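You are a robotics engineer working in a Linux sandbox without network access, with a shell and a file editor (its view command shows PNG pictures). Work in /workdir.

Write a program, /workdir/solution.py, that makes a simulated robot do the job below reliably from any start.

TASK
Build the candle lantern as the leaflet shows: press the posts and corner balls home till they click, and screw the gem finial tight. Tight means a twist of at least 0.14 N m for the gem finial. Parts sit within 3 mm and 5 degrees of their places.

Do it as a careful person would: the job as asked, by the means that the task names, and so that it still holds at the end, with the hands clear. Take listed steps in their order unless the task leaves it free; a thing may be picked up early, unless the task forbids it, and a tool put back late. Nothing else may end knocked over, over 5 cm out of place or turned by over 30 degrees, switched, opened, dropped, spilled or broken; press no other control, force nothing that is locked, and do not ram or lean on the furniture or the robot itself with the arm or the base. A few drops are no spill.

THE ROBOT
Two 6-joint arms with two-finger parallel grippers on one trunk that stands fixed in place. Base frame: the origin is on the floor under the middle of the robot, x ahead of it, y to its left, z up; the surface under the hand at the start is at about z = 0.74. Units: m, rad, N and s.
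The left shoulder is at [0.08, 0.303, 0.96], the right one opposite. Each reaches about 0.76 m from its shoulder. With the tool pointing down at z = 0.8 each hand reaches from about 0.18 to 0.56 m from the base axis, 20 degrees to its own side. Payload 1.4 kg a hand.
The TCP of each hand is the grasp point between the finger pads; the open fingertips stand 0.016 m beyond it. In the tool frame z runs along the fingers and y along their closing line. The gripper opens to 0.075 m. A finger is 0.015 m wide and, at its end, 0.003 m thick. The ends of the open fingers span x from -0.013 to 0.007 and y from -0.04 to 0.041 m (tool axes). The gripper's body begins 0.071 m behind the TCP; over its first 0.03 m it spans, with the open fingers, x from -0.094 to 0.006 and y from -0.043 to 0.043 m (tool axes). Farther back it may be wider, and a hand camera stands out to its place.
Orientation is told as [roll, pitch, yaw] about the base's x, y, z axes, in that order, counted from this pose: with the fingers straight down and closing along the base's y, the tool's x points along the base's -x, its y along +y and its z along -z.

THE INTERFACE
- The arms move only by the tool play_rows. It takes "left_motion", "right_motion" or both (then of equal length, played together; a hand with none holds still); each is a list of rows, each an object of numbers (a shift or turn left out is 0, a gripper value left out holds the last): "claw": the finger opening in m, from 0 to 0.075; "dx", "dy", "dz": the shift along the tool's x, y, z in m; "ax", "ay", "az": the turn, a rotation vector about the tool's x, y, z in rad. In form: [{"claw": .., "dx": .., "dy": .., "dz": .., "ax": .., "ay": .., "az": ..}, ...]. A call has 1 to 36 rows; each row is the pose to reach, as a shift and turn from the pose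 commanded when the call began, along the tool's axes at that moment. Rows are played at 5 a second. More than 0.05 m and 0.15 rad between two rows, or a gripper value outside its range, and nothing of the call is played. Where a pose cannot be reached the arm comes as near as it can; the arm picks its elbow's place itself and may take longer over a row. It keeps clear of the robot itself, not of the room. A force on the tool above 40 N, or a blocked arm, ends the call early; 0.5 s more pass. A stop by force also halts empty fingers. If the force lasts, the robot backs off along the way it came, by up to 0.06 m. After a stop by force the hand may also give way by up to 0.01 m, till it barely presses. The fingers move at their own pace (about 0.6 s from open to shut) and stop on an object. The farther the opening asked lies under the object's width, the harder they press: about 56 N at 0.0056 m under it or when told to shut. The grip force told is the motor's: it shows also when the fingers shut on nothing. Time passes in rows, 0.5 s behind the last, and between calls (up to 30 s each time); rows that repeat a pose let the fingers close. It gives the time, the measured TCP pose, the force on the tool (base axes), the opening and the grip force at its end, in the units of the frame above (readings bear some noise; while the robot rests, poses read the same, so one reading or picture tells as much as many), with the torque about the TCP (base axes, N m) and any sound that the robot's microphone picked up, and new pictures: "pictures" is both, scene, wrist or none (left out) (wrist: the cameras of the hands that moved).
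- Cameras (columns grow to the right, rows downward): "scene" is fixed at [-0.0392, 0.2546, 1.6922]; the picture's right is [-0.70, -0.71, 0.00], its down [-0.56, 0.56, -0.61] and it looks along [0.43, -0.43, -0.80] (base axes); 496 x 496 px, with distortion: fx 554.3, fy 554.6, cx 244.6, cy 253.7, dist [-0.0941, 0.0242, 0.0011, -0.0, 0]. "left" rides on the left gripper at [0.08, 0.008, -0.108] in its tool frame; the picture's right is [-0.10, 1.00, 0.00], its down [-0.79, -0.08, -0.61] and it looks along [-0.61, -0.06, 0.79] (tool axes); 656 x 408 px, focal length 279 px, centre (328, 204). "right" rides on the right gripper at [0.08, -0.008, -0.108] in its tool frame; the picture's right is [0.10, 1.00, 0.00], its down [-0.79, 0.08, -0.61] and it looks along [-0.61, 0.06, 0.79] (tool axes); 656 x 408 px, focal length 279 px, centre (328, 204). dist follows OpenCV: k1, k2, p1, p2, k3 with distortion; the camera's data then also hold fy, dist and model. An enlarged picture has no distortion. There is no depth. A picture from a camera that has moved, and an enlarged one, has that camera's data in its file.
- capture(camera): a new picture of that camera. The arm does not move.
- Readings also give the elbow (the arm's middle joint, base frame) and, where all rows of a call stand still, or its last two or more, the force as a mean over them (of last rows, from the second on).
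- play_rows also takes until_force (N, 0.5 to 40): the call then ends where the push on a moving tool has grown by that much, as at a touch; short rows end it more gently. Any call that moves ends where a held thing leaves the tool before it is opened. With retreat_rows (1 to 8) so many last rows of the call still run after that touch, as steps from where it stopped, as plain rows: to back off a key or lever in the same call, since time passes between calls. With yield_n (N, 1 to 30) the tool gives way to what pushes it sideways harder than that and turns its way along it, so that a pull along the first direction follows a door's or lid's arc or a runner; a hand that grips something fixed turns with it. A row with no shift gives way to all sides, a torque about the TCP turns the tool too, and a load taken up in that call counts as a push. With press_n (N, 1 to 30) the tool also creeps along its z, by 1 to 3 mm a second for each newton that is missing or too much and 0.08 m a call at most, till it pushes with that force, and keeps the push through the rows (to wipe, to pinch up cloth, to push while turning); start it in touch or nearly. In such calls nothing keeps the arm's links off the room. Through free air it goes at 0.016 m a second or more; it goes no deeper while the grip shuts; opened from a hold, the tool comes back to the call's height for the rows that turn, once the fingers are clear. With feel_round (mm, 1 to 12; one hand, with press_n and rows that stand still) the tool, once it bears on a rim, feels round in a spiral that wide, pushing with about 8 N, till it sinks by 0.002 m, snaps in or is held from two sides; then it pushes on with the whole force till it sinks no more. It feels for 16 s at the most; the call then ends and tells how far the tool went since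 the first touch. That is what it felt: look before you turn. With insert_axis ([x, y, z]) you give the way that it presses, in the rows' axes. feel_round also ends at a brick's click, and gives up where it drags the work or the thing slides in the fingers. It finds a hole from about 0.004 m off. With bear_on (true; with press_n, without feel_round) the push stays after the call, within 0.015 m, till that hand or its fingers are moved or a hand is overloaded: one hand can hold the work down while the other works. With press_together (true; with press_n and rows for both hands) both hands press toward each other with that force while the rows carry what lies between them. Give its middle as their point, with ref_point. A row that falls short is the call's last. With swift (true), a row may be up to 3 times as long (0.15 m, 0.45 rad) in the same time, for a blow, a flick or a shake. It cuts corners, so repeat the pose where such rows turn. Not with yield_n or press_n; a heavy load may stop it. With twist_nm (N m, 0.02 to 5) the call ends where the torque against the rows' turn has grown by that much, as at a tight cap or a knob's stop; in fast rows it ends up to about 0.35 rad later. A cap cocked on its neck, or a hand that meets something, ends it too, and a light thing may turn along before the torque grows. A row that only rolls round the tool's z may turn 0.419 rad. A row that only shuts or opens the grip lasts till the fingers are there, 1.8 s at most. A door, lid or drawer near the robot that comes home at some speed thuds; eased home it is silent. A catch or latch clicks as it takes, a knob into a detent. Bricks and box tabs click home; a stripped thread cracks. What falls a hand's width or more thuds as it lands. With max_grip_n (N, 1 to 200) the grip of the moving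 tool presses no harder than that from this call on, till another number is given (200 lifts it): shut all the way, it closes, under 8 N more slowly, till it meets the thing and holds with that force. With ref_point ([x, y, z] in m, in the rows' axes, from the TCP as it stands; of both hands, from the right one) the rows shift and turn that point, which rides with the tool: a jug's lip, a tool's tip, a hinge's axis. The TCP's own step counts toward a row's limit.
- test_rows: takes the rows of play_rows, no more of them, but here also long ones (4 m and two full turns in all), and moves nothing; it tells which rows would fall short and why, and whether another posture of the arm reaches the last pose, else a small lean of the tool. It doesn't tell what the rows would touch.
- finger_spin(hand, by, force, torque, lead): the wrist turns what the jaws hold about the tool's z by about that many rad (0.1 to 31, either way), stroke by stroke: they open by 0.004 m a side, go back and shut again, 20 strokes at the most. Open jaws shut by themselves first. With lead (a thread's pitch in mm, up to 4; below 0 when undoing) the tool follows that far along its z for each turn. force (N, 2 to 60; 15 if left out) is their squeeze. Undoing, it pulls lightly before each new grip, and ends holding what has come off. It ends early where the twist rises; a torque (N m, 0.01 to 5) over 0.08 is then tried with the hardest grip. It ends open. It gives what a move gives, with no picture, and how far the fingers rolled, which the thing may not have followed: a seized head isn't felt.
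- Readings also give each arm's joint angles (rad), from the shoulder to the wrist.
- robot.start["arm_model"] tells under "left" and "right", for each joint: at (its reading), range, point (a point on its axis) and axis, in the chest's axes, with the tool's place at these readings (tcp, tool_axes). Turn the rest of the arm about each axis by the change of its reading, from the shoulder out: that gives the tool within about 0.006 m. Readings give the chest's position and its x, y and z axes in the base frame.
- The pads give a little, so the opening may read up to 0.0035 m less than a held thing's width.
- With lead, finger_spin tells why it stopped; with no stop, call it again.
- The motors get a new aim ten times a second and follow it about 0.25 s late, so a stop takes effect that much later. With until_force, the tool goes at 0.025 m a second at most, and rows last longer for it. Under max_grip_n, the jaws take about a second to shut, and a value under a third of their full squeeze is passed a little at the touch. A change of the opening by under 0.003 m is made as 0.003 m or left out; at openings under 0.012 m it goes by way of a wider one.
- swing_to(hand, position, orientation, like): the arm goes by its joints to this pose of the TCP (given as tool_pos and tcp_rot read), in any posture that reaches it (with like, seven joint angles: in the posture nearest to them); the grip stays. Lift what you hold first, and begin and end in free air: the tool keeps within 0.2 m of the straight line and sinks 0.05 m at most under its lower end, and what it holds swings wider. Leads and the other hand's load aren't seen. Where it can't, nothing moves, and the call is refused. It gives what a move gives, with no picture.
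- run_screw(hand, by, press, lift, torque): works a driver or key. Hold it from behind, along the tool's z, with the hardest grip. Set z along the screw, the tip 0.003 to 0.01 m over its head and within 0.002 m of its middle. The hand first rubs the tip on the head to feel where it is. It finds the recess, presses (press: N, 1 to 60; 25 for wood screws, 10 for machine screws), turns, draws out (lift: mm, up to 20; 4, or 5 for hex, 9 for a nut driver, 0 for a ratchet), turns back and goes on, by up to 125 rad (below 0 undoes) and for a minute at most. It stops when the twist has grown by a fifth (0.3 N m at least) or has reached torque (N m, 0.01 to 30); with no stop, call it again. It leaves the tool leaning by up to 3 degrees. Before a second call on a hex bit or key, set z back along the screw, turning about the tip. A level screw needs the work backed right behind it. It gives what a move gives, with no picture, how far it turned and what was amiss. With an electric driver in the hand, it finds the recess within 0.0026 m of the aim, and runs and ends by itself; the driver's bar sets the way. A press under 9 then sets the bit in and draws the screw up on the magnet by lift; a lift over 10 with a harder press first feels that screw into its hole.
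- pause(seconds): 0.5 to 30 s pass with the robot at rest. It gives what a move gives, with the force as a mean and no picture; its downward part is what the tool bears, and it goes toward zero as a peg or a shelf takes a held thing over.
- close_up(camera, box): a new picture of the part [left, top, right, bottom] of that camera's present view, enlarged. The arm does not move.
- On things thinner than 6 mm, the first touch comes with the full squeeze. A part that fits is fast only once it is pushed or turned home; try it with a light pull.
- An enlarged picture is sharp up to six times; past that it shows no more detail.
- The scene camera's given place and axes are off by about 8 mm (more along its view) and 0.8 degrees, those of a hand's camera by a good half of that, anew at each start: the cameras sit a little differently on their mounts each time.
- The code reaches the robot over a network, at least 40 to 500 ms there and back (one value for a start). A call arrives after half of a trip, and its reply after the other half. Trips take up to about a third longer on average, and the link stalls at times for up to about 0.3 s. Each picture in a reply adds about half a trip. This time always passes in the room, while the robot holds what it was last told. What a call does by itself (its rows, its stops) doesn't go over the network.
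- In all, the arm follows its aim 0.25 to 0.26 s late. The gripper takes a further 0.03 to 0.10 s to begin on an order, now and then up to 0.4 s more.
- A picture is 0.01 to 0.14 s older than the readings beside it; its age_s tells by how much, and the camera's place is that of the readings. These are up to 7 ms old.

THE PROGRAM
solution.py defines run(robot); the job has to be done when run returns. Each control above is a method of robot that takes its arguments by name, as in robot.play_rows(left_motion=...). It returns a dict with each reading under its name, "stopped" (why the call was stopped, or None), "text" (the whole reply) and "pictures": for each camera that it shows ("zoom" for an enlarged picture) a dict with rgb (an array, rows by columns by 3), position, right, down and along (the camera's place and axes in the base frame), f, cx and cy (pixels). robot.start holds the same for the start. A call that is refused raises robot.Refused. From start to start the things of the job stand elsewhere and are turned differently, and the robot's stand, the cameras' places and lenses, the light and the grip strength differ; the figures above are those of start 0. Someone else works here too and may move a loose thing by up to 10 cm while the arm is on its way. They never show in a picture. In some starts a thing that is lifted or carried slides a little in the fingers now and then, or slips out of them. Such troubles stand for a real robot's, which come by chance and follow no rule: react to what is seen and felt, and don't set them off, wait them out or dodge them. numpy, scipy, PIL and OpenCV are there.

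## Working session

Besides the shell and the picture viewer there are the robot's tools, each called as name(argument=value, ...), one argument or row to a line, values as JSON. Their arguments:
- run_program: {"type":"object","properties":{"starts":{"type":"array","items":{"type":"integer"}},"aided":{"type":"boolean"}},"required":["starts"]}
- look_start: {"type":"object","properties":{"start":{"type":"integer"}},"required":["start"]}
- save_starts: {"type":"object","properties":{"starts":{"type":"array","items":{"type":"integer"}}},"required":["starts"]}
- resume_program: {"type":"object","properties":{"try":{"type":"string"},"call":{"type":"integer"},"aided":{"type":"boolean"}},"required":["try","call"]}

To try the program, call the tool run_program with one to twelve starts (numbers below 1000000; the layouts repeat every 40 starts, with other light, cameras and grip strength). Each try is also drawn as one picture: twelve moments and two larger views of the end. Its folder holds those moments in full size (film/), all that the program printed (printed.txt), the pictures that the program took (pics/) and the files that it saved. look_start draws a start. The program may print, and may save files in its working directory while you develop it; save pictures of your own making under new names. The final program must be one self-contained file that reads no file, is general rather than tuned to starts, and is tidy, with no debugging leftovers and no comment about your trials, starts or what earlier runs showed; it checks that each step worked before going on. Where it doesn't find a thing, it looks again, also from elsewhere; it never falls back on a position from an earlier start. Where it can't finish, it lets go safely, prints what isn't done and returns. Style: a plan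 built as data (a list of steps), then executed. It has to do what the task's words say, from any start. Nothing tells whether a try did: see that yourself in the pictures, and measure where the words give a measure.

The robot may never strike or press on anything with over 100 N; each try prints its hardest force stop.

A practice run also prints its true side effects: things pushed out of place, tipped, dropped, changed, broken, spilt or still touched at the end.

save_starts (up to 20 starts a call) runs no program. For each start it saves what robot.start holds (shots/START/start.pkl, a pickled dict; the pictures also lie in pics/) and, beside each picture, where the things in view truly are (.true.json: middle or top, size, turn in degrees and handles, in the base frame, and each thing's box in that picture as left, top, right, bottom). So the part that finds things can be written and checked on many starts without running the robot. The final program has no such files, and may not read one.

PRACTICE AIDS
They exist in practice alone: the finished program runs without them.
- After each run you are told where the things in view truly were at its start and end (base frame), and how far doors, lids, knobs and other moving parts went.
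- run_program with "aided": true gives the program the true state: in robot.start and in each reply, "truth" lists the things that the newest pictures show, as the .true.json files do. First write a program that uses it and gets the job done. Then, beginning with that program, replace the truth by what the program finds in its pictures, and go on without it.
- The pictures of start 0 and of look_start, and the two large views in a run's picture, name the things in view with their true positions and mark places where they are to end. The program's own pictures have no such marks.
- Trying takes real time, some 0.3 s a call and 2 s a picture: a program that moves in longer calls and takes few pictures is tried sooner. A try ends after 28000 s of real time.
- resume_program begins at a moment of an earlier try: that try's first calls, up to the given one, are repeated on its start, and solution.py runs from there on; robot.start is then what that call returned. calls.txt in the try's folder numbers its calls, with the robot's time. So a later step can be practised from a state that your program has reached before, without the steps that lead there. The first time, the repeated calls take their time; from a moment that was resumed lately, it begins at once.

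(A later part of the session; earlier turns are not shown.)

```bash
cd /workdir && cat src/a_geom.py src/b_shape.py src/c_parts.py
```

```text
import collections
import functools
import itertools
import math

import cv2
import numpy as np
from scipy.linalg import block_diag
from scipy.sparse.csgraph import dijkstra
from scipy.spatial import ConvexHull
from scipy.spatial.transform import Rotation

# ---------------------------------------------------------------------------
# Poses
# ---------------------------------------------------------------------------

MM = 0.001
DEG = math.pi / 180
UP = np.array([0.0, 0.0, 1.0])
FINGERS_DOWN = np.diag([-1.0, 1.0, -1.0])


def unit(v):
    v = np.asarray(v, float)
    return v / np.maximum(np.linalg.norm(v, axis=-1, keepdims=True), 1e-12)


def turn(vector):
    return cv2.Rodrigues(np.asarray(vector, float))[0]


def turn_of(R):
    return Rotation.from_matrix(R).as_rotvec()


def pose(p=(0, 0, 0), R=None):
    T = np.eye(4)
    T[:3, 3] = p
    if R is not None:
        T[:3, :3] = R
    return T


def yawed(angle):
    return pose(R=turn(UP * angle))


def inv(T):
    return pose(-T[:3, :3].T @ T[:3, 3], T[:3, :3].T)


def moved(T, points):
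    return np.asarray(points, float) @ T[:3, :3].T + T[:3, 3]


def raised(T, height):
    return pose(UP * height) @ T


def nudged(T, step):
    """T shifted by step[:3] and turned by step[3:] about its own origin, in the outer axes."""
    return pose(T[:3, 3] + step[:3], turn(step[3:]) @ T[:3, :3])


def gap(A, B):
    """The step that nudges B onto A."""
    return np.r_[A[:3, 3] - B[:3, 3], turn_of(A[:3, :3] @ B[:3, :3].T)]


def cross_matrix(v):
    return np.array([[0, -v[2], v[1]], [v[2], 0, -v[0]], [-v[1], v[0], 0]])


def yaw_of(T):
    return math.atan2(T[1, 0] - T[0, 1], T[0, 0] + T[1, 1])


def tilt_of(T):
    return math.acos(np.clip(T[2, 2], -1, 1))


def tool_pose(p, yaw=0.0, tilt=0.0, lean=0.0):
    """Fingers down, then leant about the finger width, tilted away from the camera, and yawed."""
    return pose(p, turn([0, 0, yaw]) @ turn([0, -tilt, 0]) @ turn([lean, 0, 0]) @ FINGERS_DOWN)


def spread(shift, angle):
    """A pose covariance from standard deviations."""
    return np.diag(np.r_[np.broadcast_to(shift, 3), np.broadcast_to(angle, 3)] ** 2)


# ---------------------------------------------------------------------------
# Shapes: edges for the cameras, convex solids for occlusion and clearance
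# ---------------------------------------------------------------------------

def hull_planes(corners):
    planes = ConvexHull(corners).equations
    return planes[np.unique(np.round(planes, 5), axis=0, return_index=True)[1]]


def box_corners(x, y, z):
    return np.array(list(itertools.product(x, y, z)), float)


class Shape:
    """Built from profiles given in mm as (half width, height, weight of that rim), bottom to top
    along the outside; a rim of weight 0 is not looked for."""

    def __init__(self, spacing=2.0):
        self.spacing = spacing
        self.marks = np.zeros((0, 14))
        self.cones, self.spheres, self.solids, self.corners = [], [], [], []

    def line(self, a, b, normal_a, normal_b, weight=1.0, dark=0):
        """dark: +1 if the side of normal_b looks darker than that of normal_a, -1 if lighter."""
        a, b = np.array(a, float), np.array(b, float)
        length = np.linalg.norm(b - a)
        count = max(1, round(length / self.spacing))
        share = weight * min(1.0, length / count / self.spacing)
        tangent = unit(b - a)
        if np.dot(np.cross(normal_a, normal_b), tangent) < 0:
            tangent = -tangent
        rest = np.r_[tangent, unit(normal_a), unit(normal_b), share, dark]
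        if weight > 0:
            at = a + np.outer((np.arange(count) + 0.5) / count, b - a)
            self.marks = np.vstack([self.marks, np.c_[at * MM, np.tile(rest, (count, 1))]])
        return self

    def lathe(self, profile, sides=0, at=(0, 0), ribs=1.0, stretch=(1, 1), dark=0, phase=0.5):
        """A body of revolution (sides=0) or a prism with that many sides."""
        count = sides or max(12, round(2 * math.pi * max(p[0] for p in profile) / self.spacing))
        angles = (np.arange(count + 1) + phase) * 2 * math.pi / count
        ring = np.c_[np.cos(angles), np.sin(angles)]
        faces = unit(ring[1:] + ring[:-1])
        ring = ring / math.cos(math.pi / count) * stretch
        slopes = [unit([q[1] - p[1], p[0] - q[0]]) for p, q in zip(profile, profile[1:])]

        def corner(level, k):
            return np.r_[at + ring[k] * profile[level][0], profile[level][1]]

        def normal(level, k):
            return np.r_[faces[k % count] * slopes[level][0], slopes[level][1]]

        for level, k in itertools.product(range(1, len(profile) - 1), range(count)):
            self.line(corner(level, k), corner(level, k + 1), normal(level - 1, k), normal(level, k),
                      profile[level][2], dark)
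        for level, (p, q) in enumerate(zip(profile, profile[1:])):
            if p[1] == q[1] or not ribs:
                continue
            if sides:
                for k in range(count):
                    self.line(corner(level, k), corner(level + 1, k), normal(level, k - 1), normal(level, k), ribs)
            elif q[1] > p[1]:
                self.cones.append((np.array(at) * MM, np.array([p[:2], q[:2]]) * MM, ribs))
        return self

    def solid(self, corners):
        corners = np.array(corners, float) * MM
        self.solids.append(hull_planes(corners))
        self.corners.append(corners)
        return self

    def block(self, profile, sides=12, at=(0, 0), phase=0.5):
        angles = (np.arange(sides) + phase) * 2 * math.pi / sides
        ring = np.c_[np.cos(angles), np.sin(angles)] / (math.cos(math.pi / sides) if sides < 12 else 1)
        return self.solid([np.r_[at + r * point, z] for r, z in profile for point in ring])

    def box(self, x, y, z, top=1.0, foot=0.2, ribs=0.3):
        profile = [(0, z[0], 0), (1, z[0], foot), (1, z[1], top), (0, z[1], 0)]
        self.lathe(profile, 4, (np.mean(x), np.mean(y)), ribs, (np.ptp(x) / 2, np.ptp(y) / 2))
        return self.solid(box_corners(x, y, z))

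    def add(self, other, T):
        marks = other.marks.copy()
        marks[:, :12] = (marks[:, :12].reshape(-1, 3) @ T[:3, :3].T).reshape(-1, 12)
        marks[:, :3] += T[:3, 3]
        self.marks = np.vstack([self.marks, marks * np.r_[np.ones(12), other.spacing / self.spacing, 1]])
        for corners in other.corners:
            self.solid(moved(T, corners) / MM)
        return self

    def edges(self, eye):
        """Points, tangents, weights and dark sides of the edges turned towards an eye (own frame)."""
        m = self.marks
        sight = unit(eye - m[:, :3])
        facing_a, facing_b = (m[:, 6:9] * sight).sum(1), (m[:, 9:12] * sight).sum(1)
        keep = np.maximum(facing_a, facing_b) > 0.02
        sliver = (np.minimum(facing_a, facing_b) > 0) & (np.minimum(facing_a, facing_b) < 0.08)
        found = [np.c_[m[:, :6], m[:, 12] * np.where(sliver, 0.3, 1), m[:, 13]][keep]]
        for at, ((r0, z0), (r1, z1)), weight in self.cones:
            out, up = unit([z1 - z0, r0 - r1])
            flat = eye[:2] - at
            cosine = (out * r0 - up * (eye[2] - z0)) / (out * np.linalg.norm(flat) + 1e-12)
            if abs(cosine) < 0.95:
                count = max(1, round((z1 - z0) / MM / self.spacing))
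                for side in (1, -1):
                    angle = math.atan2(flat[1], flat[0]) + side * math.acos(cosine)
                    way = np.array([math.cos(angle), math.sin(angle)])
                    a, b = np.r_[at + r0 * way, z0], np.r_[at + r1 * way, z1]
                    points = a + np.outer((np.arange(count) + 0.5) / count, b - a)
                    found.append(np.c_[points, np.tile(np.r_[unit(b - a), weight, 0], (count, 1))])
        for radius, cut in self.spheres:
            distance = np.linalg.norm(eye)
            a = unit(np.cross(eye, np.eye(3)[np.argmin(np.abs(eye))]))
            b = np.cross(eye / distance, a)
            angles = np.linspace(0, 2 * math.pi, 72, endpoint=False)[:, None]
            rim = np.cos(angles) * a + np.sin(angles) * b
            points = eye * (radius / distance) ** 2 + rim * radius * math.sqrt(1 - (radius / distance) ** 2)
            found.append(np.c_[points, np.cross(eye / distance, rim), np.ones(72), np.zeros(72)][points[:, 2] > cut])
        found = np.vstack(found)
        return found[:, :3], found[:, 3:6], found[:, 6], found[:, 7]

    def hides(self, eye, points, margin=-0.25 * MM):
        """Which points lie behind or inside the solids, grown by the margin (own frame)."""
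        hidden = np.zeros(len(points), bool)
        for planes in self.solids:
            at_eye = planes[:, :3] @ eye + planes[:, 3] - margin
            at_point = points @ planes[:, :3].T + planes[:, 3] - margin
            crossing = at_eye / np.where(at_eye == at_point, 1e-12, at_eye - at_point)
            enter = np.where((at_eye > 0) & (at_point <= 0), crossing, 0).max(1)
            leave = np.where((at_eye <= 0) & (at_point > 0), crossing, 1).min(1)
            hidden |= (enter < leave) & ~((at_eye > 0) & (at_point > 0)).any(1)
        return hidden

    def distance(self, points):
        """A lower bound of each point's distance to the solids, negative inside (own frame)."""
        return np.min([(points @ planes[:, :3].T + planes[:, 3]).max(1) for planes in self.solids], axis=0)


# ---------------------------------------------------------------------------
# The kit (mm; each part's z is up as it sits in the lantern)
# ---------------------------------------------------------------------------

TABLE = 0.74
MAT = 8 * MM
CORNERS = np.array([(1, 1), (-1, 1), (-1, -1), (1, -1)])
QUARTERS = [turn(UP * k * math.pi / 2) for k in range(4)]
RACK_PLACES = (-102, -34, 34, 102)
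X, Y, Z = np.eye(3)


def plinth_shape():
    s = Shape().lathe([(0, 1, 0), (70, 1, 0.2), (70, 5, 0.5), (66, 5, 0), (66, 21, 1), (0, 21, 0)], 4, ribs=0.5)
    s.lathe([(66, 21, 0), (31.7, 21, 0.2), (31.7, 26, 0.6), (27.1, 26, 0.6), (27.1, 21, 0)], ribs=0)
    for corner in CORNERS:
        s.lathe([(9, 21, 0), (5.25, 21, 2), (5.25, 10, 0)], 4, 50 * corner, ribs=0, dark=1)
    return s.block([(66, 0), (66, 21)], 4).block([(70, 0), (70, 5)], 4).block([(31.7, 21), (31.7, 26)])


def cup_shape():
    s = Shape().lathe([(0, 0, 0), (26, 0, 0.7), (26, 24, 1), (21.1, 24, 1), (19.6, 22.5, 0)])
    return s.block([(26, 0), (26, 24)])


def candle_shape():
    s = Shape().lathe([(0, 0, 0), (19, 0, 1), (19, 45.5, 0), (18.4, 46.5, 1), (0, 46.5, 0)])
    s.lathe([(2, 47, 0), (4.5, 52, 0), (0.7, 67, 0)])
    return s.block([(19, 0), (19, 46)]).block([(3.5, 46), (0.5, 67)], 4)


def post_shape():
    s = Shape()
    for R in QUARTERS:
        s.line(R @ (9, 9, 0), R @ (9, 9, 98), R @ X, R @ Y)
        for out, side in (R.T[:2], R.T[1::-1]):
            foot, flare, mouth = 9 * out + 2 * side, 9 * out + 2 * side + 94 * Z, 9 * out + 4 * side + 98 * Z
            s.line(foot, flare, out, -side, 0.7).line(flare, mouth, out, Z / 2 - side)
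            s.line(mouth, 9 * (out + side) + 98 * Z, out, Z, 2).line(mouth, 4 * (out + side) + 98 * Z, Z, Z / 2 - side, 2)
            s.line(foot, 9 * (out + side), out, -Z, 2)
        s.solid(np.vstack([box_corners((2, 9), (2, 9), (0, 94)), box_corners((4, 9), (4, 9), (98,))]) @ R.T)
    s.lathe([(9, 98, 0), (3.7, 98, 1), (3.7, 103, 0), (2.2, 105, 1), (0, 105, 0)]).block([(3.7, 98), (3.7, 103), (2.2, 105)])
    s.lathe([(0, -12, 0), (3.5, -12, 1), (5, -10, 1), (5, 0, 0)], 4)
    return s.block([(3.5, -12), (5, -10), (5, 0)], 4).block([(4, 0), (4, 98)], 4)


def pane_shape():
    s = Shape(3).box((-44, 44), (-1.5, 1.5), (0, 98), 1, 1, 1)
    window = np.array([(-36, 0, 8), (36, 0, 8), (36, 0, 90), (-36, 0, 90)])
    for face, (a, b) in itertools.product((Y, -Y), zip(window, np.roll(window, -1, 0))):
        s.line(a + 1.5 * face, b + 1.5 * face, face, face + 0.01 * (49 * Z - (a + b) / 2), 0.5)
    return s


def frame_shape():
    s = Shape().lathe([(37, 14, 0), (37, 0, 0.3), (64, 0, 0.5), (64, 14, 1), (37, 14, 1), (37, 0, 0)], 4, ribs=0.5)
    for corner, R in zip(CORNERS, QUARTERS):
        s.lathe([(9, 14, 0), (2.9, 14, 1), (2.9, 20.6, 0), (2, 21.7, 1), (0, 21.7, 0)], 0, 53 * corner)
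        s.solid(box_corners((37, 64), (-64, 64), (0, 14)) @ R.T).block([(2.9, 14), (2.9, 21.7)], 4, 53 * corner)
    return s


def ball_shape():
    s = Shape(1).lathe([(3.2, 0, 0), (3.2, -7, 0.5), (4.2, -8, 1), (8.26, -8, 1), (11.5, -2, 0)], ribs=0)
    s.spheres.append((11.5 * MM, -8 * MM))
    return s.block([(8.26, -8), (11, -3), (11, 3), (8, 8), (3, 11)])


def roof_shape():
    s = Shape().lathe([(0, 0, 0), (40, 0, 1), (15, 18, 0.7), (15, 34, 1), (0, 34, 0)], 4)
    s.lathe([(9, 34, 0), (2.4, 34, 1), (2.4, 42, 0), (1.8, 43, 0.5), (0, 43, 0)]).block([(2.2, 34), (2.2, 43)], 4)
    return s.block([(40, 0), (15, 18)], 4).block([(15, 18), (15, 34)], 4).block([(36, -10), (36, 0)], 4)


def finial_shape():
    profile = [(7.8, 0), (13, 5), (13, 16), (7.5, 24)]
    s = Shape(1.5).lathe([(0, 0, 0)] + [(*p, 1) for p in profile] + [(0, 24, 0)], 8)
    return s.lathe([(2.6, 3, 0), (2.6, 0, 2), (7, 0, 0)], ribs=0, dark=-1).block(profile, 8)


def rack_shape():
    """The tray of the walls; its origin is on the table, in the middle of the row of posts."""
    s = Shape(6).box((-143, 150), (-30, 188), (0, 8), ribs=0).box((150, 156), (-30, 188), (0, 32), 0.3, 0, 0.3)
    s.box((-120, 120), (-15.5, 15.5), (8, 22), 0.7)
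    for x, side in itertools.product(RACK_PLACES, (1, -1)):
        s.box((x + 2 * side, x + 8 * side)[::side], (76, 164), (8, 20), 0.3, 0.1)
    return s


def tray_shape():
    return Shape(6).box((-145, 145), (-128.5, 128.5), (0, 8), ribs=0).box((145, 151), (-128.5, 128.5), (0, 32), 0.3, 0, 0.3)


# A finger's sections: z, the x of its back edge, and the y of its inner and outer face.
FINGER = np.array([(16, -6.5, 0, 2.8), (-11, -30, 0.8, 7.6), (-25, -53, 1.7, 13.5), (-35, -95, 2.4, 17.6),
                   (-50, -95, 3, 24)])
FINGER_FRONT = 5.6


@functools.lru_cache(maxsize=None)
def hand_shape(opening):
    """The gripper at an opening in whole tenths of a mm; its edges are those that its own camera sees."""
    s = Shape()
    for side in (1, -1):
        def at(x, y, z):
            return x, side * (y + opening / 20), z
        for a, b, other, weight in (((0, 16), (2.8, 16), Z, 3), ((2.8, 16), (7.6, -11), side * Y, 1),
                                    ((7.6, -11), (19.7, -40), side * Y, 1), ((0, 16), (0.8, -11), -side * Y, 0.3),
                                    ((0.8, -11), (2.7, -40), -side * Y, 0.3)):
            s.line(at(FINGER_FRONT, *a), at(FINGER_FRONT, *b), X, other, weight)
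        s.line(at(-6.5, 0, 16), at(-30.3, 0.7, -12), -side * Y, Z - X).line(at(-6.5, 0, 16), at(FINGER_FRONT, 0, 16), -side * Y, Z)
        for pair in zip(FINGER, FINGER[1:]):
            s.solid([at(x, y, z) for z, back, *faces in pair for x in (back, FINGER_FRONT) for y in faces])
    half = max(46, opening / 20 + 24)
    s.solid(box_corners((-97, 8), (-half, half), (-85, -50))).solid(box_corners((-97, -10), (-33, 33), (-200, -85)))
    return s


@functools.lru_cache(maxsize=None)
def hand_hull(opening):
    """The gripper with its camera, at an opening in whole mm."""
    s = Shape().add(hand_shape(10 * opening), np.eye(4))
    return s.solid(box_corners((64, 104), (-22, 22), (-134, -92))).solid(box_corners((-10, 70), (-10, 10), (-140, -110)))


# Colours as ranges of warmth, (red - blue) / (red + blue), and of brightness relative to the table.
TEAL, GOLD, SLATE = (-1, -0.25, 0.15, 9), (0.36, 1, 0.2, 9), (-0.3, 0.04, 0.2, 0.95)
PALE, GREY = (-0.12, 0.16, 0.66, 9), (-0.15, 0.15, 0.3, 9)


class Kind:
    """spins: how many turns about z look the same (0: round). rests: the tilt, height and roll of each way that it
    can lie. It is gripped along its y, where it is width thick, at one of the pinches (x, y, z, cost), with the
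    fingertips reaching depth beyond. entry: how far above its seat it comes clear."""

    def __init__(self, shape, spins, tint, rests=((0, 0),), width=0, pinches=(), depth=0, entry=0, leans=(0,),
                 core=None):
        self.shape, self.spins, self.tint, self.width, self.entry = shape, spins, tint, width * MM, entry * MM
        self.rests = [pose(UP * height * MM, turn(Y * tilt * DEG) @ turn(UP * sum(roll) * DEG))
                      for tilt, height, *roll in rests]
        self.corners = np.vstack(shape.corners)
        self.middle = (self.corners.min(0) + self.corners.max(0)) / 2
        self.radius = np.linalg.norm(self.corners - self.middle, axis=1).max()
        inside = np.random.default_rng(0).uniform(self.corners.min(0), self.corners.max(0), (2000, 3))
        self.core = inside[shape.distance(inside) < -MM][:30] if core is None else np.array(core) * MM
        self.turns = np.array([yawed(a) for a in np.linspace(0, 2 * math.pi, spins or 24, endpoint=False)])
        self.pad = np.array([-1, 0, FINGER[0, 0] - depth]) * MM
        ways = list(itertools.product(pinches, np.arange(-180, 180, 12), leans))
        self.grasps = np.array([tool_pose(np.array(pinch[:3]) * MM, 0, tilt * DEG, lean * DEG) @ pose(-self.pad)
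                                for pinch, tilt, lean in ways])
        self.awkward = np.array([pinch[3] + (lean / 20) ** 2 for pinch, _, lean in ways])

    def yaws(self, rest, step):
        """The turns about the vertical that are worth telling apart when it lies in this way."""
        upright = abs(rest[2, 2]) > 0.99
        span = {0: 0, 1: 40 * DEG}.get(self.spins, 2 * math.pi / max(self.spins, 1)) if upright else 2 * math.pi
        count = max(1, math.ceil(span / step))
        return (np.arange(count) - count // 2) * span / count


PANE_BORDER = [(x, 0, z) for x in range(-40, 41, 10) for z in (54, 74, 94) if abs(x) == 40 or z == 94]
PANE_PINCHES = [(0, 0, 88, 0), (22, 0, 88, 1), (-22, 0, 88, 1)]
PLINTH = Kind(plinth_shape(), 4, PALE, ((0, 0),), 63.4, [(0, 0, 24, 0)], 2)
CUP = Kind(cup_shape(), 0, GOLD, ((0, 0), (180, 24), (90, 26)), 52, [(0, 0, 17, 0)], 8, 5)
CANDLE = Kind(candle_shape(), 0, PALE, ((0, 0), (90, 19)), 38, [(0, 0, 36, 0), (0, 0, 14, 0.5)], 9, 21)
POST = Kind(post_shape(), 4, GREY, ((90, 9),), 18, [(0, 0, 87, 0), (0, 0, 45, 3)], 8, 12)
MIRROR, PANE = (Kind(pane_shape(), 2, tint, ((90, 1.5, 90),), 3, PANE_PINCHES, 10, 105, core=PANE_BORDER)
                for tint in (GOLD, GREY))
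FRAME = Kind(frame_shape(), 4, PALE, ((0, 0),), 27, [(0, y, z, z / 2 - 4) for y in (50.5, -50.5) for z in (8, 10)], 5, 7)
BALL = Kind(ball_shape(), 0, GREY, ((0, 9),), 23, [(0, 0, 0, 0)], 4.5, 8, (0, -20, 20))
ROOF = Kind(roof_shape(), 4, (-0.12, 0.16, 0.45, 9), ((0, 10),), 30, [(0, 0, 27, 0)], 6, 20)
FINIAL = Kind(finial_shape(), 8, TEAL, ((0, 0), (180, 24), (90, 13), (124.5, 19.8), (46, 5.6)), 26, [(0, 0, 11, 0)], 6, 9)

POST_HOLES = [pose((x * MM, 0, 22 * MM)) for x in RACK_PLACES]
PANE_SLOTS = [pose((x * MM, 120 * MM, MAT), QUARTERS[1]) for x in RACK_PLACES]
TRAY = Kind(tray_shape(), 1, SLATE)
RACK = Kind(rack_shape(), 1, SLATE, core=list(itertools.product(range(-130, 131, 30), (-24, 30, 55, 178), (8,))))
FULL_RACK = Kind(functools.reduce(lambda shape, hole: shape.add(POST.shape, hole), POST_HOLES, rack_shape()), 1, SLATE,
                 core=RACK.core / MM)
FLAT = (PLINTH, TRAY, RACK, FULL_RACK)
```

```bash
cd /workdir && cat src/d_vision.py src/e_kin.py src/f_belief.py
```

```text
# ---------------------------------------------------------------------------
# Pictures and the fitting of shapes to them
# ---------------------------------------------------------------------------

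DIRECTIONS = 12


class Lens:
    """A camera's pinhole data and its place as the robot reads it."""

    def __init__(self, data):
        self.height, self.width = np.shape(data["rgb"])[:2]
        self.f, self.centre = float(data["f"]), np.float32([data["cx"], data["cy"]]) - 0.5
        axes = np.array([data["right"], data["down"], data["along"]]).T
        self.read_pose = pose(data["position"], Rotation.from_matrix(axes).as_matrix())

    def project(self, points):
        return points[..., :2] / np.maximum(points[..., 2:], 1e-3) * self.f + self.centre

    def rays(self, pixels):
        flat = (np.asarray(pixels, float) - self.centre) / self.f
        return unit(np.concatenate([flat, np.ones(flat.shape[:-1] + (1,))], -1))

    def shows(self, points, border=3):
        u, v = np.moveaxis(self.project(points), -1, 0)
        return ((points[..., 2] > 0.03) & (u > border) & (v > border)
                & (u < self.width - 1 - border) & (v < self.height - 1 - border))


class Picture(Lens):
    """One picture with the edge maps derived from it."""

    def __init__(self, data, level=160.0):
        super().__init__(data)
        self.level = level
        self.rgb = np.asarray(data["rgb"], np.float32)
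        self.soft = cv2.GaussianBlur(self.rgb, (0, 0), 0.8)
        wide = cv2.GaussianBlur(self.rgb, (0, 0), 1.2)
        self.slopes = [cv2.Sobel(wide, cv2.CV_32F, 1 - k, k) / 8 for k in (0, 1)]
        steepness = np.sqrt((self.slopes[0] ** 2 + self.slopes[1] ** 2).mean(2))
        self.floor = float(np.clip(2.2 * np.median(steepness), 1.5, 4.0))
        self.maps = {}

    def sample(self, pixels):
        pixels = np.asarray(pixels, np.float32)
        return cv2.remap(self.soft, pixels.reshape(len(pixels), -1, 2), None, cv2.INTER_LINEAR,
                         borderMode=cv2.BORDER_REPLICATE).reshape(pixels.shape[:-1] + (3,))

    def share(self, tint, pixels):
        """The share of the pixels (last axis but one) that have this tint."""
        if tint not in self.maps:
            red, _, blue = np.moveaxis(self.soft, 2, 0)
            warmth, light = (red - blue) / (red + blue + 10), self.soft.mean(2) / self.level
            self.maps[tint] = (warmth > tint[0]) & (warmth < tint[1]) & (light > tint[2]) & (light < tint[3])
        u, v = np.moveaxis(np.rint(pixels).astype(np.int32), -1, 0)
        inside = (u >= 0) & (v >= 0) & (u < self.width) & (v < self.height)
        return (self.maps[tint].take(v * self.width + u, mode="clip") & inside).sum(-1) / np.maximum(inside.sum(-1), 1)

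    def edge_maps(self, slack):
        """Per direction, how well an edge within about slack pixels stands out from its surroundings."""
        if 0 not in self.maps:
            xx, yy, xy = ((a * b).mean(2) for a, b in ((self.slopes[0],) * 2, (self.slopes[1],) * 2, self.slopes))
            root = np.sqrt((xx - yy) ** 2 + 4 * xy ** 2)
            strength = root / (root + self.floor ** 2)
            angle = np.arctan2(2 * xy, xx - yy)
            self.maps[0] = np.array([strength * np.maximum(np.cos(angle - 2 * math.pi * k / DIRECTIONS), 0) ** 4
                                     for k in range(DIRECTIONS)], np.float32)
        if slack not in self.maps:
            disc = cv2.getStructuringElement(cv2.MORPH_ELLIPSE, (2 * (slack // 2) + 1,) * 2)
            near = [cv2.GaussianBlur(cv2.dilate(m, disc), (0, 0), 0.5 * slack) for m in self.maps[0]]
            self.maps[slack] = np.array([m - 0.5 * cv2.blur(m, (8 * slack + 15,) * 2) for m in near])
        return self.maps[slack]

    def edge_score(self, slack, pixels, directions):
        u, v = np.rint(pixels[..., 0]).astype(np.int32), np.rint(pixels[..., 1]).astype(np.int32)
        inside = (u >= 0) & (v >= 0) & (u < self.width) & (v < self.height)
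        index = (directions * self.height + v) * self.width + u
        return self.edge_maps(slack).take(index, mode="clip") * inside


def direction_bins(normals):
    return np.rint(np.arctan2(normals[..., 1], normals[..., 0]) * DIRECTIONS / math.pi).astype(np.int32) % DIRECTIONS


class Outline:
    """The edges of a shape at pose T that a camera can see, as they would lie in a picture."""

    def __init__(self, picture, camera, shape, T, screens=(), limit=500):
        self.picture = picture
        eye, to_camera = camera[:3, 3], inv(camera)
        own_eye = moved(inv(T), eye)
        points, tangents, weights, dark = shape.edges(own_eye)
        self.whole = weights.sum()
        keep = np.flatnonzero(picture.shows(moved(to_camera @ T, points), 5))
        keep = keep[~shape.hides(own_eye, points[keep])]
        for screen, place, margin in screens:
            keep = keep[~screen.hides(moved(inv(place), eye), moved(inv(place) @ T, points[keep]), margin)]
        self.seen = weights[keep].sum()
        everywhere = picture.project(moved(to_camera @ T, points[keep])).astype(np.float32)
        if len(keep) > limit:
            keep = keep[np.linspace(0, len(keep) - 1, limit).astype(int)]
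        self.points, self.weights, self.dark = points[keep], weights[keep], dark[keep]
        world = moved(T, self.points)
        c = moved(to_camera, world)
        self.pixels = picture.project(c)
        lens = np.zeros((len(c), 2, 3))
        lens[:, 0, 0] = lens[:, 1, 1] = 1
        lens[:, :, 2] = -c[:, :2] / c[:, 2:]
        self.scale = picture.f / c[:, 2]
        lens = lens * self.scale[:, None, None] @ to_camera[:3, :3]
        self.flow = np.concatenate([lens, np.cross((world - T[:3, 3])[:, None], lens)], 2)
        along = np.einsum("nij,nj->ni", lens, tangents[keep] @ T[:3, :3].T)
        self.weights = self.weights * np.clip(1.5 * np.linalg.norm(along, axis=1) / self.scale, 0, 1)
        self.along = unit(along)
        self.normals = self.along[:, ::-1] * [1, -1]
        self.jacobian = np.einsum("ni,nij->nj", self.normals, self.flow)
        aside, ahead = (np.abs(np.float32(way) @ everywhere.T - np.float32((way * self.pixels).sum(1))[:, None])
                        for way in (self.normals, self.along))
        crowded = ((aside > 0.6) & (aside < 3) & (ahead < 0.5 * shape.spacing * MM * self.scale[:, None])).any(1)
        self.weights = self.weights * np.where(crowded, 0.25, 1)

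    def candidates(self, reach):
        """Offsets and strengths of the picture's edges on a line across each point."""
        steps = np.arange(-reach - 2, reach + 3.0)
        pixels = (self.pixels[:, None, None] + steps[:, None, None] * self.normals[:, None, None]
                  + np.array([-2.0, 0, 2])[:, None] * self.along[:, None, None])
        colours = self.picture.sample(pixels)
        across = (colours[:, 2:] - colours[:, :-2]).mean(2) / 2
        lengthwise = (colours[:, 1:-1, 2] - colours[:, 1:-1, 0]) / 4
        steep = np.sqrt((across ** 2).mean(2))
        left, mid, right = steep[:, :-2], steep[:, 1:-1], steep[:, 2:]
        offsets = steps[2:-2] + np.clip(0.5 * (left - right) / np.minimum(left - 2 * mid + right, -1e-6), -0.5, 0.5)
        strength = mid ** 2 / (mid ** 2 + self.picture.floor ** 2 + 6 * (lengthwise[:, 1:-1] ** 2).mean(2))
        wrong_side = self.dark[:, None] * across[:, 1:-1].sum(2) > 0
        strength = strength * ((mid > left) & (mid >= right)) * np.where(wrong_side, 0.15, 1)
        return offsets, strength * (0.6 + 0.4 * mid / (mid.max(1, keepdims=True) + 1e-6))


class Fit:
    """A fitted pose; info is what the pictures alone tell about it, around the point T nudged by pull."""

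    def __init__(self, T, info=None, pull=None, support=0.0, seen=0.0, length=0.0, surprise=0.0):
        self.T, self.info, self.pull, self.support, self.seen = T, info, pull, support, seen
        self.score = support - 0.004 * surprise
        self.evidence = length * (self.score - 0.4)


def rough_steps(outlines, cov, wanted):
    """The few most promising steps from the outlines' pose, by a coarse-to-fine random search."""
    flow = np.concatenate([o.flow for o in outlines])
    values, vectors = np.linalg.eigh(cov)
    root = vectors * np.sqrt(np.maximum(values, 0))
    _, travel, axes = np.linalg.svd((flow @ root).reshape(-1, 6) / math.sqrt(len(flow)), full_matrices=False)
    root = root @ axes.T
    slack = 2
    while np.prod(np.maximum(2.2 * travel / slack, 1)) > 3000:
        slack *= 2
    rng = np.random.default_rng(0)
    cells = np.prod(np.maximum(2.2 * travel / slack, 1))
    draws = rng.normal(size=(int(200 + 3 * cells), 6)) * np.where(travel > slack / 3, 1.25, 0)
    draws[0] = 0
    while True:
        score = 0
        for o in outlines:
            shifts = (draws @ (o.flow @ root).reshape(-1, 6).T).astype(np.float32).reshape(len(draws), -1, 2)
            score = score + o.picture.edge_score(slack, o.pixels + shifts, direction_bins(o.normals)) @ o.weights
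        score = score / sum(o.weights.sum() for o in outlines) - 0.004 * (draws ** 2).sum(1)
        draws, best = draws[np.argsort(-score)], []
        while len(draws) and len(best) < (wanted if slack == 1 else 12):
            best.append(draws[0])
            draws = draws[np.linalg.norm((draws - draws[0]) * travel, axis=1) > max(2.5, slack)]
        if slack == 1:
            return [root @ z for z in best]
        jitter = rng.normal(size=(150, 1, 6)) * np.minimum(0.45 * slack / np.maximum(travel, 1e-9), 0.8)
        jitter[0] = 0
        draws, slack = (np.array(best) + jitter).reshape(-1, 6), slack // 2


def refine(pictures, camera, shape, start, prior, cov, screens):
    """Pulls the shape's edges onto the pictures' edges, from a start within a few pixels."""
    T, stiffness = start, np.linalg.inv(cov)
    for widths in ((2.0, 1.6, 1.3, 1.0), (1.0, 0.8, 0.8, 0.8)):
        outlines = [o for o in (Outline(p, camera, shape, T, screens) for p in pictures) if len(o.points) > 3]
        if not outlines:
            return Fit(T)
        offsets, strength = (np.concatenate(part) for part in zip(*(o.candidates(6) for o in outlines)))
        jacobian, weights, scale = (np.concatenate([getattr(o, name) for o in outlines])
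                                    for name in ("jacobian", "weights", "scale"))
        variance = (0.4 ** 2 + (0.08 * MM * scale) ** 2) * max(4, weights.sum() / 30)
        step, away = np.zeros(6), gap(T, prior)
        for width in widths:
            misfit = offsets - (jacobian @ step)[:, None]
            match = strength * np.exp(-0.5 * misfit ** 2 / (width ** 2 + (0.1 * MM * scale[:, None]) ** 2))
            share = match / (match.sum(1, keepdims=True) + 0.15)
            trust = weights * share.sum(1) / variance
            target = (share * offsets).sum(1) / np.maximum(share.sum(1), 1e-9)
            info, pull = jacobian.T * trust @ jacobian, jacobian.T @ (trust * target)
            step = np.linalg.solve(info + stiffness, pull - stiffness @ away)
        T = nudged(T, step)
    support = weights @ match.max(1) / weights.sum()
    away = gap(T, prior)
    seen = min(1.0, sum(o.seen for o in outlines) / outlines[0].whole)
    return Fit(T, info, pull - info @ step, support, seen, sum(o.seen for o in outlines), away @ stiffness @ away)


def fit_shape(pictures, camera, shape, T, cov, screens=(), tries=3):
    """The pose near T (covariance cov) at which the shape explains the pictures best."""
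    outlines = [o for o in (Outline(p, camera, shape, T, screens, 200) for p in pictures) if len(o.points) > 3]
    if not outlines:
        return Fit(T)
    fits = [refine(pictures, camera, shape, nudged(T, step), T, cov, screens)
            for step in rough_steps(outlines, cov, tries)]
    return max(fits, key=lambda fit: fit.score)


def sightings(picture, camera, kind, rests, allowed):
    """(score, pose) of the best places on the table at which the picture shows such a thing, for each way to lie."""
    eye, axes = camera[:3, 3], camera[:3, :3]
    size = kind.radius * picture.f / (1.15 * (eye[2] - TABLE))
    slack = int(np.clip(2 ** round(math.log2(size / 9)), 1, 8))
    floor = TABLE + (0 if kind in FLAT else MAT / 2)
    pixels = np.mgrid[0:picture.width:slack, 0:picture.height:slack].reshape(2, -1).T
    rays, tiles = picture.rays(pixels) @ axes.T, np.floor(pixels / (0.4 * picture.f)) @ [1, 100]
    found = []
    for number, rest in enumerate(rests):
        spots = eye + rays * (floor + moved(rest, kind.middle)[2] - eye[2]) / np.minimum(rays[:, 2:], -0.05)
        usable = allowed(spots)
        for tile in np.unique(tiles[usable]):
            here = spots[usable & (tiles == tile)]
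            shifts = np.float32((here - here.mean(0)) @ axes)[:, None]
            for yaw in kind.yaws(rest, 1.3 * slack / min(size, 90)):
                T = pose(here.mean(0), (yawed(yaw) @ rest)[:3, :3]) @ pose(-kind.middle)
                score = placings(picture, inv(camera) @ T, kind, shifts, slack)
                for _ in range(3):
                    best = score.argmax()
                    found.append((score[best], number, pose(here[best] - here.mean(0)) @ T))
                    score[np.linalg.norm(here - here[best], axis=1) < 0.7 * kind.radius] = 0
    kept = []
    for score, number, T in sorted(found, key=lambda entry: -entry[0])[:300]:
        middle = moved(T, kind.middle)
        if score > 0 and all(number != n or np.linalg.norm(middle - m) > 0.7 * kind.radius for _, _, n, m in kept):
            kept.append((score, T, number, middle))
    return [entry[:2] for entry in kept]


def placings(picture, view, kind, shifts, slack):
    """How well edges and colour match a thing at this pose in the camera's frame, for each of the shifts."""
    core, score = np.float32(moved(view, kind.core)), np.zeros(len(shifts))
    likely = picture.share(kind.tint, picture.project(core[::4] + shifts)) > 0.3
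    if likely.any():
        eye = inv(view)[:3, 3]
        points, tangents, weights, _ = kind.shape.edges(eye)
        marks = np.searchsorted(np.cumsum(weights), (np.arange(60) + 0.5) / 60 * weights.sum())
        marks = marks[~kind.shape.hides(eye, points[marks])]
        seen = np.float32(moved(view, points[marks]))
        along = picture.project(seen + MM * tangents[marks] @ view[:3, :3].T) - picture.project(seen)
        edges = picture.edge_score(slack, picture.project(seen + shifts[likely]), direction_bins(along[:, ::-1] * [1, -1]))
        colour = picture.share(kind.tint, picture.project(core + shifts[likely]))
        score[likely] = (edges.mean(1) + 0.1) * np.minimum(1.25 * colour, 1)
    return score


def ball_attitudes(picture, camera, T):
    """The two likeliest poses of a ball at T that turn its hole towards the camera, if any do."""
    view = inv(camera) @ T
    steps = np.arange(3000) + 0.5
    ways = np.c_[np.cos(2.4 * steps), np.sin(2.4 * steps), 1 - steps / 1500]
    ways[:, :2] *= np.sqrt(1 - ways[:, 2:] ** 2)
    ways = ways[ways @ unit(view[:3, 3]) < -0.25]
    first = unit(np.cross(ways, (0.6, 0.8, 0)))
    angles = np.linspace(0, 2 * math.pi, 20, endpoint=False)[:, None, None]
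    ring = (np.cos(angles) * first + np.sin(angles) * np.cross(ways, first)).transpose(1, 0, 2)
    hole, lip, flat, rim = (picture.project(view[:3, 3] + (8 * ways[:, None] + radius * ring) * MM)
                            for radius in (2, 3.7, 6.2, 8.26))
    slack = 4 if picture.f / view[2, 3] > 3 / MM else 2
    edges = sum(picture.edge_score(slack, circle, direction_bins(
        (np.roll(circle, 1, 1) - np.roll(circle, -1, 1))[..., ::-1] * [1, -1])).mean(1) for circle in (lip, rim)) / 2
    inside, around = (picture.sample(circle).mean(2) for circle in (hole, flat))
    contrast = np.abs(around.mean(1) - inside.mean(1)) / (around.mean(1) + inside.mean(1) + 10)
    score, found = edges + np.minimum(contrast, 0.25) - around.std(1) / around.mean(1), []
    while len(found) < 2 and score.max() > 0.35:
        way = ways[score.argmax()]
        swing = Rotation.align_vectors([-camera[:3, :3] @ way], [T[:3, 2]])[0]
        found.append(pose(T[:3, 3], swing.as_matrix() @ T[:3, :3]))
        score[ways @ way > 0.97] = 0
    return found


def fit_part(picture, camera, body, T, cov, screens, tries=3):
    """As fit_shape; a ball may also have its hole anywhere else."""
    fit = fit_shape([picture], camera, body.shape, T, cov, screens, tries)
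    if getattr(body, "kind", None) is BALL and fit.seen > 0.3:
        sight = unit(camera[:3, 3] - T[:3, 3])
        if sight @ T[:3, 2] < -0.2:
            swing = Rotation.align_vectors([UP if sight[2] > 0.4 else sight], [T[:3, 2]])[0].as_matrix()
            blank = fit_shape([picture], camera, body.shape, pose(T[:3, 3], swing @ T[:3, :3]), cov, screens, tries)
            fit = max(fit, blank, key=lambda entry: entry.evidence)
        for there in ball_attitudes(picture, camera, fit.T):
            holed = fit_shape([picture], camera, body.shape, there, spread(0.5 * MM, 4 * DEG), screens, 1)
            fit = holed if holed.evidence > max(fit.evidence, 0) + 4 else fit
    return fit


# ---------------------------------------------------------------------------
# Kinematics
# ---------------------------------------------------------------------------

class Chain:
    """One arm's geometry. Joints: swing, shoulder, elbow, wrist pitch, wrist side, roll."""

    def __init__(self, model, chest):
        used = [k for k, axis in enumerate(model["axis"]) if any(axis)]
        at, limits = np.array(model["at"])[used], np.array(model["range"])[used]
        base, shoulder, elbow, wrist, side, _ = np.array(model["point"])[used] + chest
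        axes, reach = np.array(model["tool_axes"]), np.array(model["tcp"]) + chest - wrist
        pitch_axis, side_axis = np.array(model["axis"])[used][[3, 4]]
        link = unit(np.cross(pitch_axis, side_axis))
        link *= np.sign(link @ (side - wrist))
        self.base = np.r_[base[:2], shoulder[2]]
        self.offset = np.linalg.norm((shoulder - base)[:2])
        self.upper, self.fore = np.linalg.norm(elbow - shoulder), np.linalg.norm(wrist - elbow)
        self.link = link @ (side - wrist)
        self.hand = axes @ (reach - self.link * link) * [1, 0, 1]
        self.crook = at[2] - math.acos(unit(elbow - shoulder) @ unit(wrist - elbow))
        half = np.diff(limits, axis=1)[:, 0] / 2
        self.low = np.r_[-2.5, limits[1, 0], self.crook, -half[3:]]
        self.high = np.r_[2.5, limits[1:3, 1], half[3:]]

    def frames(self, q):
        """Joint points (..., 6, 3), joint axes (..., 6, 3) and the tool pose (..., 4, 4)."""
        q = np.asarray(q, float)[..., None]
        swing, shoulder, elbow, pitch, side, roll = np.moveaxis(q, -2, 0)
        out = np.concatenate([np.cos(swing), np.sin(swing), 0 * swing], -1)
        across = np.cross(UP, out)

        def way(angle):
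            return np.sin(angle) * out + np.cos(angle) * UP

        total = shoulder + elbow + pitch
        points = [self.base + 0 * out, self.base + self.offset * out]
        for length, angle in ((self.upper, shoulder), (self.fore, shoulder + elbow - self.crook), (self.link, total)):
            points.append(points[-1] + length * way(angle))
        back = way(total + math.pi / 2)
        z = np.cos(side) * way(total) - np.sin(side) * across
        x = np.cos(roll) * back + np.sin(roll) * np.cross(z, back)
        T = np.zeros(q.shape[:-2] + (4, 4))
        T[..., :3, :] = np.stack([x, np.cross(z, x), z, points[-1] + self.hand[0] * x + self.hand[2] * z], -1)
        T[..., 3, 3] = 1
        return np.stack(points + points[-1:], -2), np.stack([UP + 0 * out, across, across, across, back, z], -2), T

    def tool(self, q):
        return self.frames(q)[2]

    def jacobian(self, q):
        points, axes, T = self.frames(q)
        return np.vstack([np.cross(axes, T[:3, 3] - points).T, axes.T])

    def solve(self, T):
        """Joint angles for tool poses, and the room (rad) to the nearest limit; below 0 is out of reach."""
        x, z = T[..., :3, 0], T[..., :3, 2]
        hub = T[..., :3, 3] - self.hand[0] * x - self.hand[2] * z - self.base
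        swing = np.arctan2(hub[..., 1], hub[..., 0])
        out = np.stack([np.cos(swing), np.sin(swing), 0 * swing], -1)
        side = -np.arcsin(np.clip((z * np.cross(UP, out)).sum(-1), -1, 1))
        total = np.arctan2((z * out).sum(-1), z[..., 2]) % (2 * math.pi)
        back = np.cos(total)[..., None] * out - np.sin(total)[..., None] * UP
        roll = np.arctan2((x * np.cross(z, back)).sum(-1), (x * back).sum(-1))
        far = np.hypot(hub[..., 0], hub[..., 1]) - self.offset - self.link * np.sin(total)
        high = hub[..., 2] - self.link * np.cos(total)
        cosine = (far ** 2 + high ** 2 - self.upper ** 2 - self.fore ** 2) / (2 * self.upper * self.fore)
        bend = np.arccos(np.clip(cosine, -1, 1))
        shoulder = np.arctan2(far, high) - np.arctan2(self.fore * np.sin(bend), self.upper + self.fore * np.cos(bend))
        q = np.stack([swing, shoulder, bend + self.crook, total - shoulder - bend - self.crook, side, roll], -1)
        room = np.minimum(q - self.low, self.high - q)
        room[..., 2] = np.minimum(0.8 * (1 - cosine), self.high[2] - q[..., 2])
        return q, room.min(-1)


def read_pose(reply, hand):
    return pose(reply[hand + "_tool_pos"], Rotation.from_euler("xyz", reply[hand + "_tcp_rot"]).as_matrix() @ FINGERS_DOWN)


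# ---------------------------------------------------------------------------
# What is known: one Gaussian over the arms' errors and the poses of all bodies
# ---------------------------------------------------------------------------

def carry(A, B):
    """Maps a step of pose A to the step of a pose B that is fixed to it."""
    M = np.eye(6)
    M[:3, 3:] = -cross_matrix(B[:3, 3] - A[:3, 3])
    return M


def both(T):
    """Turns a step from the axes of T into the outer axes."""
    return np.kron(np.eye(2), T[:3, :3])


class Belief:
    """Also serves as the room's frame, the parent of all that stands by itself."""

    def __init__(self):
        self.cov, self.owners = np.zeros((0, 0)), []

    def pose(self):
        return np.eye(4)

    def jacobian(self):
        return np.zeros((6, len(self.cov)))

    def add(self, owner, cov):
        self.owners.append(owner)
        self.cov = block_diag(self.cov, cov)
        return slice(len(self.cov) - len(cov), len(self.cov))

    def restate(self, slot, rows, noise):
        """Makes a slot's errors a linear function of the present ones, plus noise."""
        mixed = rows @ self.cov
        self.cov[slot], self.cov[:, slot] = mixed, mixed.T
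        self.cov[slot, slot] = mixed @ rows.T + noise

    def update(self, H, info, pull):
        shared = self.cov @ H.T
        gain = shared @ np.linalg.inv(np.eye(len(H)) + info @ H @ shared)
        self.cov = self.cov - gain @ info @ shared.T
        self.cov = (self.cov + self.cov.T) / 2
        step = gain @ pull
        for owner in self.owners:
            owner.absorb(step[owner.slot])

    def relation(self, body, frame):
        """The Jacobian and covariance of a body's pose as seen from another frame (room axes)."""
        H = body.jacobian() - carry(frame.pose(), body.pose()) @ frame.jacobian()
        return H, H @ self.cov @ H.T


class Body:
    """A rigid thing at pose T in its parent: the room, a hand or another body."""

    def __init__(self, belief, kind=None, name=""):
        self.belief, self.kind, self.name = belief, kind, name
        self.parent, self.T, self.play = None, np.eye(4), None
        self.slot = belief.add(self, np.zeros((6, 6)))

    @property
    def shape(self):
        return self.kind.shape

    def pose(self):
        return self.parent.pose() @ self.T

    def root(self):
        """The outermost body that it rests in."""
        return self.parent.root() if isinstance(self.parent, Body) else self

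    def jacobian(self):
        outer = self.parent.pose()
        J = carry(outer, outer @ self.T) @ self.parent.jacobian()
        J[:, self.slot] += both(outer)
        return J

    def absorb(self, step):
        self.T = nudged(self.T, step)

    def put(self, parent, T, cov, play=None):
        """Starts afresh at T in the parent; play is how far it may shift there unnoticed."""
        self.parent, self.T, self.play = parent, T, cov if play is None else play
        self.belief.restate(self.slot, self.belief.jacobian(), cov)

    def attach(self, parent):
        """Changes the parent and keeps all that is known."""
        rows = both(parent.pose()).T @ self.belief.relation(self, parent)[0]
        self.parent, self.T = parent, inv(parent.pose()) @ self.pose()
        self.belief.restate(self.slot, rows, 0)

    def loosen(self, cov):
        self.belief.cov[self.slot, self.slot] += cov

    def expect(self, frame, T, deviations):
        """Takes it as measured that the body is at T in a frame, within deviations along T's own axes."""
        there = frame.pose() @ T
        info = both(there) @ np.diag(np.asarray(deviations, float) ** -2) @ both(there).T
        self.belief.update(self.belief.relation(self, frame)[0], info, info @ gap(there, self.pose()))
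```

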